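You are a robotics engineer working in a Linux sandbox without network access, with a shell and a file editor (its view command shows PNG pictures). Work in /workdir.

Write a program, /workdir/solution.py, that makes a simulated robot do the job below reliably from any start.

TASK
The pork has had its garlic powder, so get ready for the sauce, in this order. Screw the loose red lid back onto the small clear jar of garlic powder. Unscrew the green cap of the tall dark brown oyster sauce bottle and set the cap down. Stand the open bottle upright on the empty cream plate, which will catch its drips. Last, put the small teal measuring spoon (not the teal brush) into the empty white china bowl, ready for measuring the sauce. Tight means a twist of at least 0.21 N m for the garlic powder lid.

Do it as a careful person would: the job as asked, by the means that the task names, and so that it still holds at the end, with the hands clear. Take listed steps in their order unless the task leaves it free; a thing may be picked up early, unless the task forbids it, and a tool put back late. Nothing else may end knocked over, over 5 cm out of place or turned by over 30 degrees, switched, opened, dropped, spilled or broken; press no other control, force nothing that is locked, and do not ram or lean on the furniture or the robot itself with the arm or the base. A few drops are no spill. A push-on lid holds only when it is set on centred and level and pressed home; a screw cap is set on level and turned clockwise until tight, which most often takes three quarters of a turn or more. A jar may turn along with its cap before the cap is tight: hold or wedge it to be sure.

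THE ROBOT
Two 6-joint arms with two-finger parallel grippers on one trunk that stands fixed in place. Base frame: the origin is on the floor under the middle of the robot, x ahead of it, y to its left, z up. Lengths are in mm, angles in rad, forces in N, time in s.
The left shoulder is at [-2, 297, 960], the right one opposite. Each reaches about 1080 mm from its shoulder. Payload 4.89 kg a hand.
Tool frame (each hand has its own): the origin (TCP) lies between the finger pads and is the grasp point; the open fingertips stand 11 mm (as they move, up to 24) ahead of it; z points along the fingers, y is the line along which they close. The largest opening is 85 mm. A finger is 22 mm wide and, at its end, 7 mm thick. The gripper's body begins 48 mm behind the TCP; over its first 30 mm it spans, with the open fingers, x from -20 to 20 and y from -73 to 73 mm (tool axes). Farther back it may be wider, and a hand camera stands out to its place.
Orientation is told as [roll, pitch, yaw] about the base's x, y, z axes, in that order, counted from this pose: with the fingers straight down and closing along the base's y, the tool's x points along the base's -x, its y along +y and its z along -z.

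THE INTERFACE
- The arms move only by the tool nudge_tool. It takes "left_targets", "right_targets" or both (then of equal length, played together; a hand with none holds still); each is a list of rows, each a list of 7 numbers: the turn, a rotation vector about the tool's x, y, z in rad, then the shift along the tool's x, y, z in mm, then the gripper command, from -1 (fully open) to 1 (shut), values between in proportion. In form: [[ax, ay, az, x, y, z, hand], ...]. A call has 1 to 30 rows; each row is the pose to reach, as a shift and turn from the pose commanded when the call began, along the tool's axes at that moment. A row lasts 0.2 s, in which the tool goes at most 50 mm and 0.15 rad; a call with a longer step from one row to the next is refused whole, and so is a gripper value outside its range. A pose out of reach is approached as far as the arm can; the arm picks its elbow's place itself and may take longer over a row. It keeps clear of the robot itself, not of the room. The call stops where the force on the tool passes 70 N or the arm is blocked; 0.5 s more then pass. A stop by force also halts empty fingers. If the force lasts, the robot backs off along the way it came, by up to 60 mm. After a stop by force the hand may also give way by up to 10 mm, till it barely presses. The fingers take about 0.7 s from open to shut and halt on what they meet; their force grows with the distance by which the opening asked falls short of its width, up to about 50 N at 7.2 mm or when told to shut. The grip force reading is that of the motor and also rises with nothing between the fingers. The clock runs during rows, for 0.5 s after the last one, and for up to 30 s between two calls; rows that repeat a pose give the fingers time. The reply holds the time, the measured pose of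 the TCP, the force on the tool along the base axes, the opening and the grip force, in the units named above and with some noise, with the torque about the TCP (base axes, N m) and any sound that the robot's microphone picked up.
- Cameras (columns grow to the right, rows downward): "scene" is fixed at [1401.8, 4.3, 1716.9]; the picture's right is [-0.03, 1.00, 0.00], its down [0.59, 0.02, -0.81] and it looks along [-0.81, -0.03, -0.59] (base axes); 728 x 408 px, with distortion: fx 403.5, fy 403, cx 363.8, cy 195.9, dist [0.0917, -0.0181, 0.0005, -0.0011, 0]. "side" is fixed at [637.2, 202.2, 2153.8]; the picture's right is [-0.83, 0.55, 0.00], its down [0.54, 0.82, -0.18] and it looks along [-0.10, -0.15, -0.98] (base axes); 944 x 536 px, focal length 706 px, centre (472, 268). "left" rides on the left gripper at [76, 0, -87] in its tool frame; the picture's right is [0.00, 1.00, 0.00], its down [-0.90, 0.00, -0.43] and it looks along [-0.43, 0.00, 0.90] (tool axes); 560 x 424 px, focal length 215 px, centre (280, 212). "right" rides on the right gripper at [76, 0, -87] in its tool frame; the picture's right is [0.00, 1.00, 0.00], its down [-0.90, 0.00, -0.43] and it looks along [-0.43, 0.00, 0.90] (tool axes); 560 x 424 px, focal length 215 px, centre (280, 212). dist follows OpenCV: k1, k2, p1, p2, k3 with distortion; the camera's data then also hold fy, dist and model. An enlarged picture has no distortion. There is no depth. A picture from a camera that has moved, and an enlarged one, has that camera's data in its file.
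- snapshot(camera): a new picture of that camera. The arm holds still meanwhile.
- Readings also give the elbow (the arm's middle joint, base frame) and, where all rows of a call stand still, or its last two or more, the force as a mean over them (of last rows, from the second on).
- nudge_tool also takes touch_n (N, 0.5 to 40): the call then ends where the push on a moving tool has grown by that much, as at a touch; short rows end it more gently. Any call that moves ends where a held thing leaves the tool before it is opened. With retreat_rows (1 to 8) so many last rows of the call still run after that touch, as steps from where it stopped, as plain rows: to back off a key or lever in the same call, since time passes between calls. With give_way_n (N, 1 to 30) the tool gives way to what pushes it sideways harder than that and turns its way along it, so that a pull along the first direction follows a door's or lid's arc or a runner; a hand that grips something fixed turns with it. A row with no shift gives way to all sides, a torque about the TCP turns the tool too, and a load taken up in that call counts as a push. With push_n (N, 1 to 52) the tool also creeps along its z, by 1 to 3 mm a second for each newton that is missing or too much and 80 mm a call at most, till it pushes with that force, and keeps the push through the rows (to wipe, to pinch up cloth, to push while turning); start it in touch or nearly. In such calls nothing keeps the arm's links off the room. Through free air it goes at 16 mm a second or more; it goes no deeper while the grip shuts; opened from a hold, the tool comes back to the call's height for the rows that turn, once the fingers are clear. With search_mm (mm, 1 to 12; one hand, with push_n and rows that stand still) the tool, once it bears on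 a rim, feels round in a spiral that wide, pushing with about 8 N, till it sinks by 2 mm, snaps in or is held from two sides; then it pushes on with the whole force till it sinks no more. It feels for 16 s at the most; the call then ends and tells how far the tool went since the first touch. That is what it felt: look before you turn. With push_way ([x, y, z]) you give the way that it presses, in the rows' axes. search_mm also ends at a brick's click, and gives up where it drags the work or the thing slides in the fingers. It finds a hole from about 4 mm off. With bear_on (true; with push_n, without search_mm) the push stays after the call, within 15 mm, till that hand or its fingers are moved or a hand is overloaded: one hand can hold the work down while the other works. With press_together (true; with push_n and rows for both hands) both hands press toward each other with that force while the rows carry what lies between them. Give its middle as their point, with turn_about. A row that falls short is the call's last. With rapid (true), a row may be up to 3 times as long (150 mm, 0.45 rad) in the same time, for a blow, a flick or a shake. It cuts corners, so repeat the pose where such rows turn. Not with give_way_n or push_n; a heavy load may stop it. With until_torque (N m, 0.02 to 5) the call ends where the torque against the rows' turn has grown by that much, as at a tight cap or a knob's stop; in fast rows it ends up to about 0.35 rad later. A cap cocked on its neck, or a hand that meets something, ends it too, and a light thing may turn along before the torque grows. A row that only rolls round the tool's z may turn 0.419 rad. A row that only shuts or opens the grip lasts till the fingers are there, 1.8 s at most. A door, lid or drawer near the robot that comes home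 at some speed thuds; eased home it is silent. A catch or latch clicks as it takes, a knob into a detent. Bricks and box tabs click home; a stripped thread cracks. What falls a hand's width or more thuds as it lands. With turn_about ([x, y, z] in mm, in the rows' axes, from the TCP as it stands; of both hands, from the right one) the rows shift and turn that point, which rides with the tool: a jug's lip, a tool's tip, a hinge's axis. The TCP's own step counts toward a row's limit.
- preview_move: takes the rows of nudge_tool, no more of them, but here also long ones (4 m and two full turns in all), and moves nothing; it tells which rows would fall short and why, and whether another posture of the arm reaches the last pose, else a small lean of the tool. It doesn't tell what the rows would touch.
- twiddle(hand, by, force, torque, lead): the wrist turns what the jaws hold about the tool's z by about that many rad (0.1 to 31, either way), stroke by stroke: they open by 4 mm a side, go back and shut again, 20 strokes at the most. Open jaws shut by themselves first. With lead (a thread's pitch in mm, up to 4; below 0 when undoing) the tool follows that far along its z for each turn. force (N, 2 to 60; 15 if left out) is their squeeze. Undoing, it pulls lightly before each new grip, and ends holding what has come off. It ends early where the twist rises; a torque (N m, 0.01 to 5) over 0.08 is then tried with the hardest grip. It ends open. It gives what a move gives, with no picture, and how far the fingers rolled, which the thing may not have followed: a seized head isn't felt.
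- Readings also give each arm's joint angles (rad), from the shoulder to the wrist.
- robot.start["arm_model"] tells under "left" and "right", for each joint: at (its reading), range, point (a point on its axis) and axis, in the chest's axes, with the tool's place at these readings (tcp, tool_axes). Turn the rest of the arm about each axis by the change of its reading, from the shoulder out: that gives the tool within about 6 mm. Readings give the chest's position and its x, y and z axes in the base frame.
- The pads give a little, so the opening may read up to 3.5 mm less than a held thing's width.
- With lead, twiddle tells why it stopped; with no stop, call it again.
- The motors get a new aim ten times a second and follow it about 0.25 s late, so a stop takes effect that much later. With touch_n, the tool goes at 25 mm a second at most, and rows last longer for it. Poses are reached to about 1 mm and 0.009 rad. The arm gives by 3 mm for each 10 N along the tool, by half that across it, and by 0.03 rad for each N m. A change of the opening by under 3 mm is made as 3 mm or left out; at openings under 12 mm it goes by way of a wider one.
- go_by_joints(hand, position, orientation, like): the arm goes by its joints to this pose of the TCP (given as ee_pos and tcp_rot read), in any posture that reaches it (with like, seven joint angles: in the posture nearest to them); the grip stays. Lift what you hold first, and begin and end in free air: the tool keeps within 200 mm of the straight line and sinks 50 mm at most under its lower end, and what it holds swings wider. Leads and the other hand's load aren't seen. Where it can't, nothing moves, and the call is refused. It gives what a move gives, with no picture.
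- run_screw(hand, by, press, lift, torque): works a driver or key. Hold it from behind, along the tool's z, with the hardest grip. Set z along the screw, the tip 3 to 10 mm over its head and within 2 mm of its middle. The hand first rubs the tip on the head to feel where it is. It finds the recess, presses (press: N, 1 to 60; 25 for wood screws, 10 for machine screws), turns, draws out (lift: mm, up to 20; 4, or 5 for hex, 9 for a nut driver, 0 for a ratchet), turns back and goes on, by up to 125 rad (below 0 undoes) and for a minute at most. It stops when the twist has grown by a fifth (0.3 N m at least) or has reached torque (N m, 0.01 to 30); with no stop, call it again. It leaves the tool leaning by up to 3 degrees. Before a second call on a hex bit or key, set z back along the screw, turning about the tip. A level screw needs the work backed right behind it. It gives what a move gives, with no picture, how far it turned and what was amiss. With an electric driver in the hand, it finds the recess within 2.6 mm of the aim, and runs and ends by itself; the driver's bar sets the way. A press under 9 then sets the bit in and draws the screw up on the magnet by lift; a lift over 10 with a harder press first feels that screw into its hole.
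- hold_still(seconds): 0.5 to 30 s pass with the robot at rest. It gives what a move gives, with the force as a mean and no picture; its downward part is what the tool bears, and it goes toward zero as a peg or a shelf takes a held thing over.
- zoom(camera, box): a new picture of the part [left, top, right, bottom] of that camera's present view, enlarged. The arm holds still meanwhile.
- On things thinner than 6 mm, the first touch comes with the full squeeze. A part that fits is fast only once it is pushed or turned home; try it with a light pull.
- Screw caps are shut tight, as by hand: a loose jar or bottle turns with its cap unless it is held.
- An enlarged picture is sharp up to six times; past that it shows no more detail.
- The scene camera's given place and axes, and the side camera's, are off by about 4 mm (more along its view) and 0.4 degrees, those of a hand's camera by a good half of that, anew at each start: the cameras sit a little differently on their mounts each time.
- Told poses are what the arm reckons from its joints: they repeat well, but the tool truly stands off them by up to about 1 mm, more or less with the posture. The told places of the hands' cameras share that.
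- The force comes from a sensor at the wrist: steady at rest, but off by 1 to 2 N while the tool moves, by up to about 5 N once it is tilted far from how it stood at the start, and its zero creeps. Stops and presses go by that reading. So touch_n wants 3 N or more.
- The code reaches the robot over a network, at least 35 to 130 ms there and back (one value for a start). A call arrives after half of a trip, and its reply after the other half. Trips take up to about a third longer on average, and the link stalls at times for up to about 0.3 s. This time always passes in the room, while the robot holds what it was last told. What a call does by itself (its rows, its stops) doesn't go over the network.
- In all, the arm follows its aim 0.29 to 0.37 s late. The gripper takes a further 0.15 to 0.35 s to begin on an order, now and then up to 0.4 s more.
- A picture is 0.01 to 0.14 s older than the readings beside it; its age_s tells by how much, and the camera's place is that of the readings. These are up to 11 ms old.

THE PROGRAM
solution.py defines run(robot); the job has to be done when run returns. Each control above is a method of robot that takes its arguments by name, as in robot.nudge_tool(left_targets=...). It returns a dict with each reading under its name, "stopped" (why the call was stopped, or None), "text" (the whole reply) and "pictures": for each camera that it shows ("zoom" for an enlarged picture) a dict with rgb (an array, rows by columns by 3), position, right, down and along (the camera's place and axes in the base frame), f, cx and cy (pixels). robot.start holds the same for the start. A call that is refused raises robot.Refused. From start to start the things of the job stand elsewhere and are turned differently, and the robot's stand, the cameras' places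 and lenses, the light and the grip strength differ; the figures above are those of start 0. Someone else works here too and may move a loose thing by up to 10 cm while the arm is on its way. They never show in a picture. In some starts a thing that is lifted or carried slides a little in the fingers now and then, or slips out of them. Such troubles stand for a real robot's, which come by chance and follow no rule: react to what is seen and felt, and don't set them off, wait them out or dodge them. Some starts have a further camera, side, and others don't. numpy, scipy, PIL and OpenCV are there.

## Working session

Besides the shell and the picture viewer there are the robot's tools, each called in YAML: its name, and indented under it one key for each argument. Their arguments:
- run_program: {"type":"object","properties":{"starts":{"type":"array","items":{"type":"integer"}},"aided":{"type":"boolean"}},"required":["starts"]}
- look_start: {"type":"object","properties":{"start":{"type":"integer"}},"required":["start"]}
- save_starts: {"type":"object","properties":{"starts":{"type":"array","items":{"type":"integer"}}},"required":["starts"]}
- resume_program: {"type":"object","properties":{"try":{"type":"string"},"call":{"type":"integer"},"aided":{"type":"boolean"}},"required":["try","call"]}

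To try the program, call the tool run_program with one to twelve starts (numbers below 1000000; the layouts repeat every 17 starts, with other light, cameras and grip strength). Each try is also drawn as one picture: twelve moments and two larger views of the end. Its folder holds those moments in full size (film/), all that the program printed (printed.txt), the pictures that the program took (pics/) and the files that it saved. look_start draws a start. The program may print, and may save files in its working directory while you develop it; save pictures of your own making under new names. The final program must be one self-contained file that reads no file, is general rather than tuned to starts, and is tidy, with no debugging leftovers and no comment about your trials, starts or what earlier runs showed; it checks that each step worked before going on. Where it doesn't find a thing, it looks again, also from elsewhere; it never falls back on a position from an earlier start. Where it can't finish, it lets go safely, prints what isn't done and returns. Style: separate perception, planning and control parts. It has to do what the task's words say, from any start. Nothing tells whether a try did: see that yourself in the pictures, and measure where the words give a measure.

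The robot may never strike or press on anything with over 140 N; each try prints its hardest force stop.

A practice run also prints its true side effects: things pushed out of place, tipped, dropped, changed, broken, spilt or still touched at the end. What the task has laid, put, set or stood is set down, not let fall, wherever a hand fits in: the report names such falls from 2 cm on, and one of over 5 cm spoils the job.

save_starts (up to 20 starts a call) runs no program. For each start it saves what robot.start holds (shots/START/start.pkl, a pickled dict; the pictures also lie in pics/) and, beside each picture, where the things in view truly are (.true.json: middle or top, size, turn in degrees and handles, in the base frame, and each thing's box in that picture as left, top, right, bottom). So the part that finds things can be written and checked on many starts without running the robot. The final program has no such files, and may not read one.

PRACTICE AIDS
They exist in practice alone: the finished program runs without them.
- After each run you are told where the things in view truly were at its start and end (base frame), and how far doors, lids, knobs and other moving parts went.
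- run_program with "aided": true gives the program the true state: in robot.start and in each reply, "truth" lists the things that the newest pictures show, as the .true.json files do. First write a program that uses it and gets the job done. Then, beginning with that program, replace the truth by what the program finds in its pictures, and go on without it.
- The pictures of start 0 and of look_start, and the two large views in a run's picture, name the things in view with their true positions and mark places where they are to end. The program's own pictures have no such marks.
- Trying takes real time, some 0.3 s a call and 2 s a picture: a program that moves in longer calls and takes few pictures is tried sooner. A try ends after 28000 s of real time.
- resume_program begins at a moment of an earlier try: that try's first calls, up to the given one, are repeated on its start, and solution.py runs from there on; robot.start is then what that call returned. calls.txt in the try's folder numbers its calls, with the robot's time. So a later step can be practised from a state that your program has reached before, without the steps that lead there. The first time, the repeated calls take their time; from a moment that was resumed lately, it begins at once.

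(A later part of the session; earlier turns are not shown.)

View /workdir/view/ends.png

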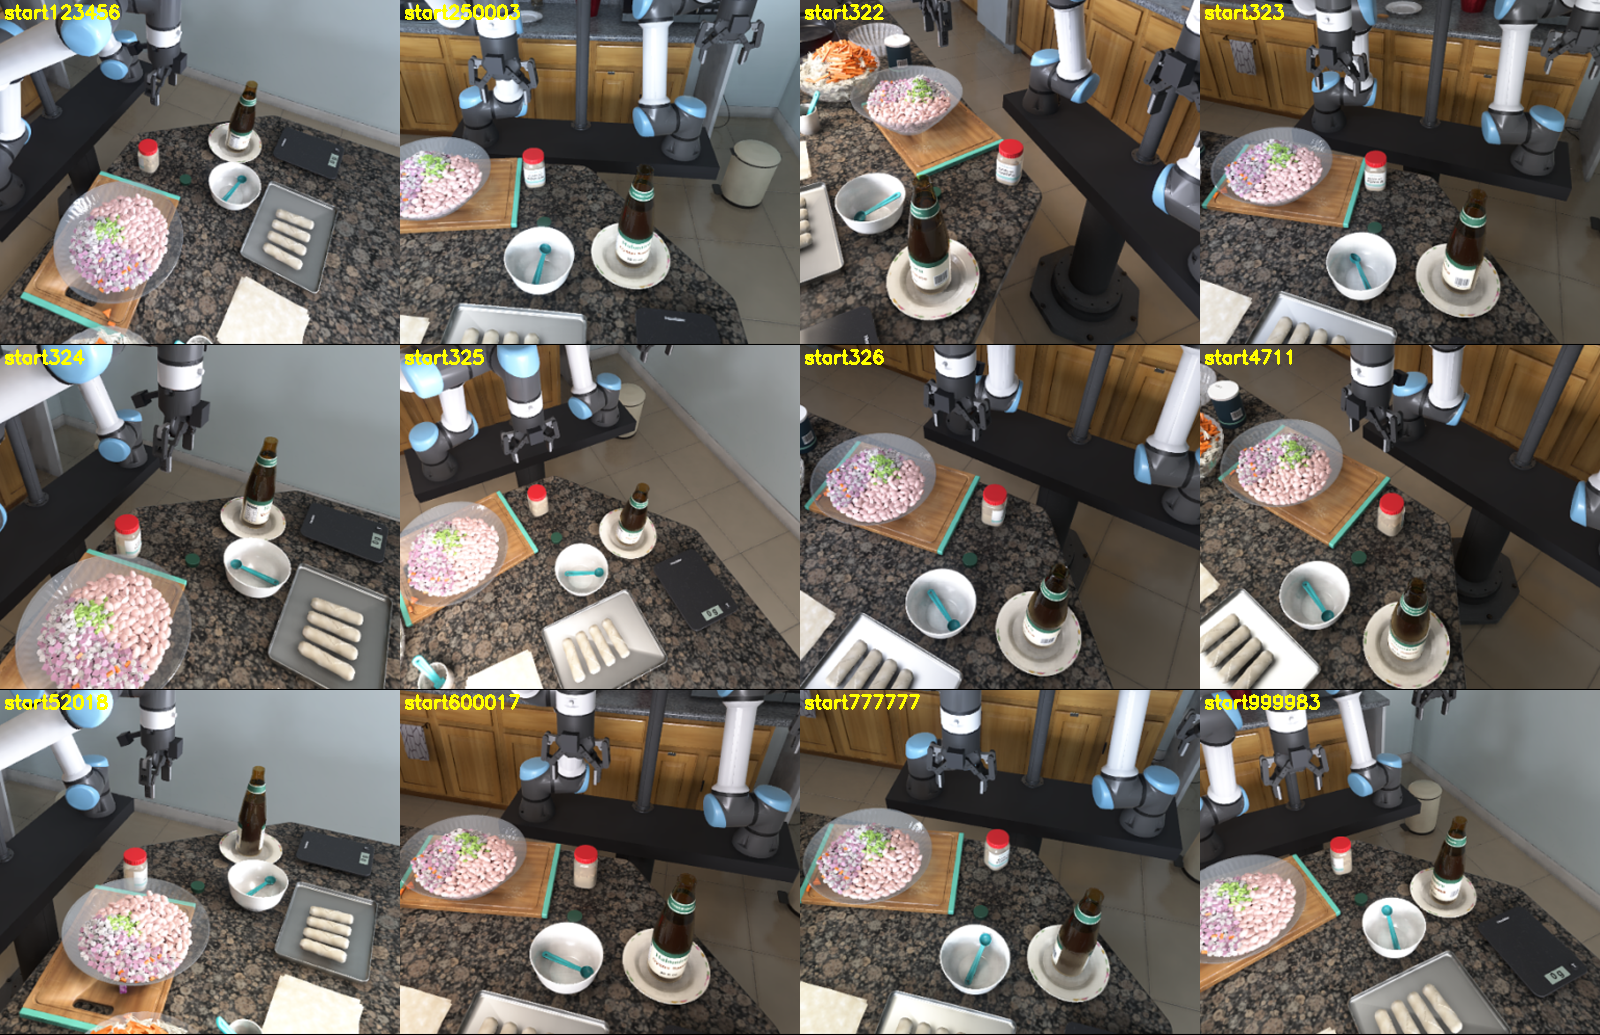

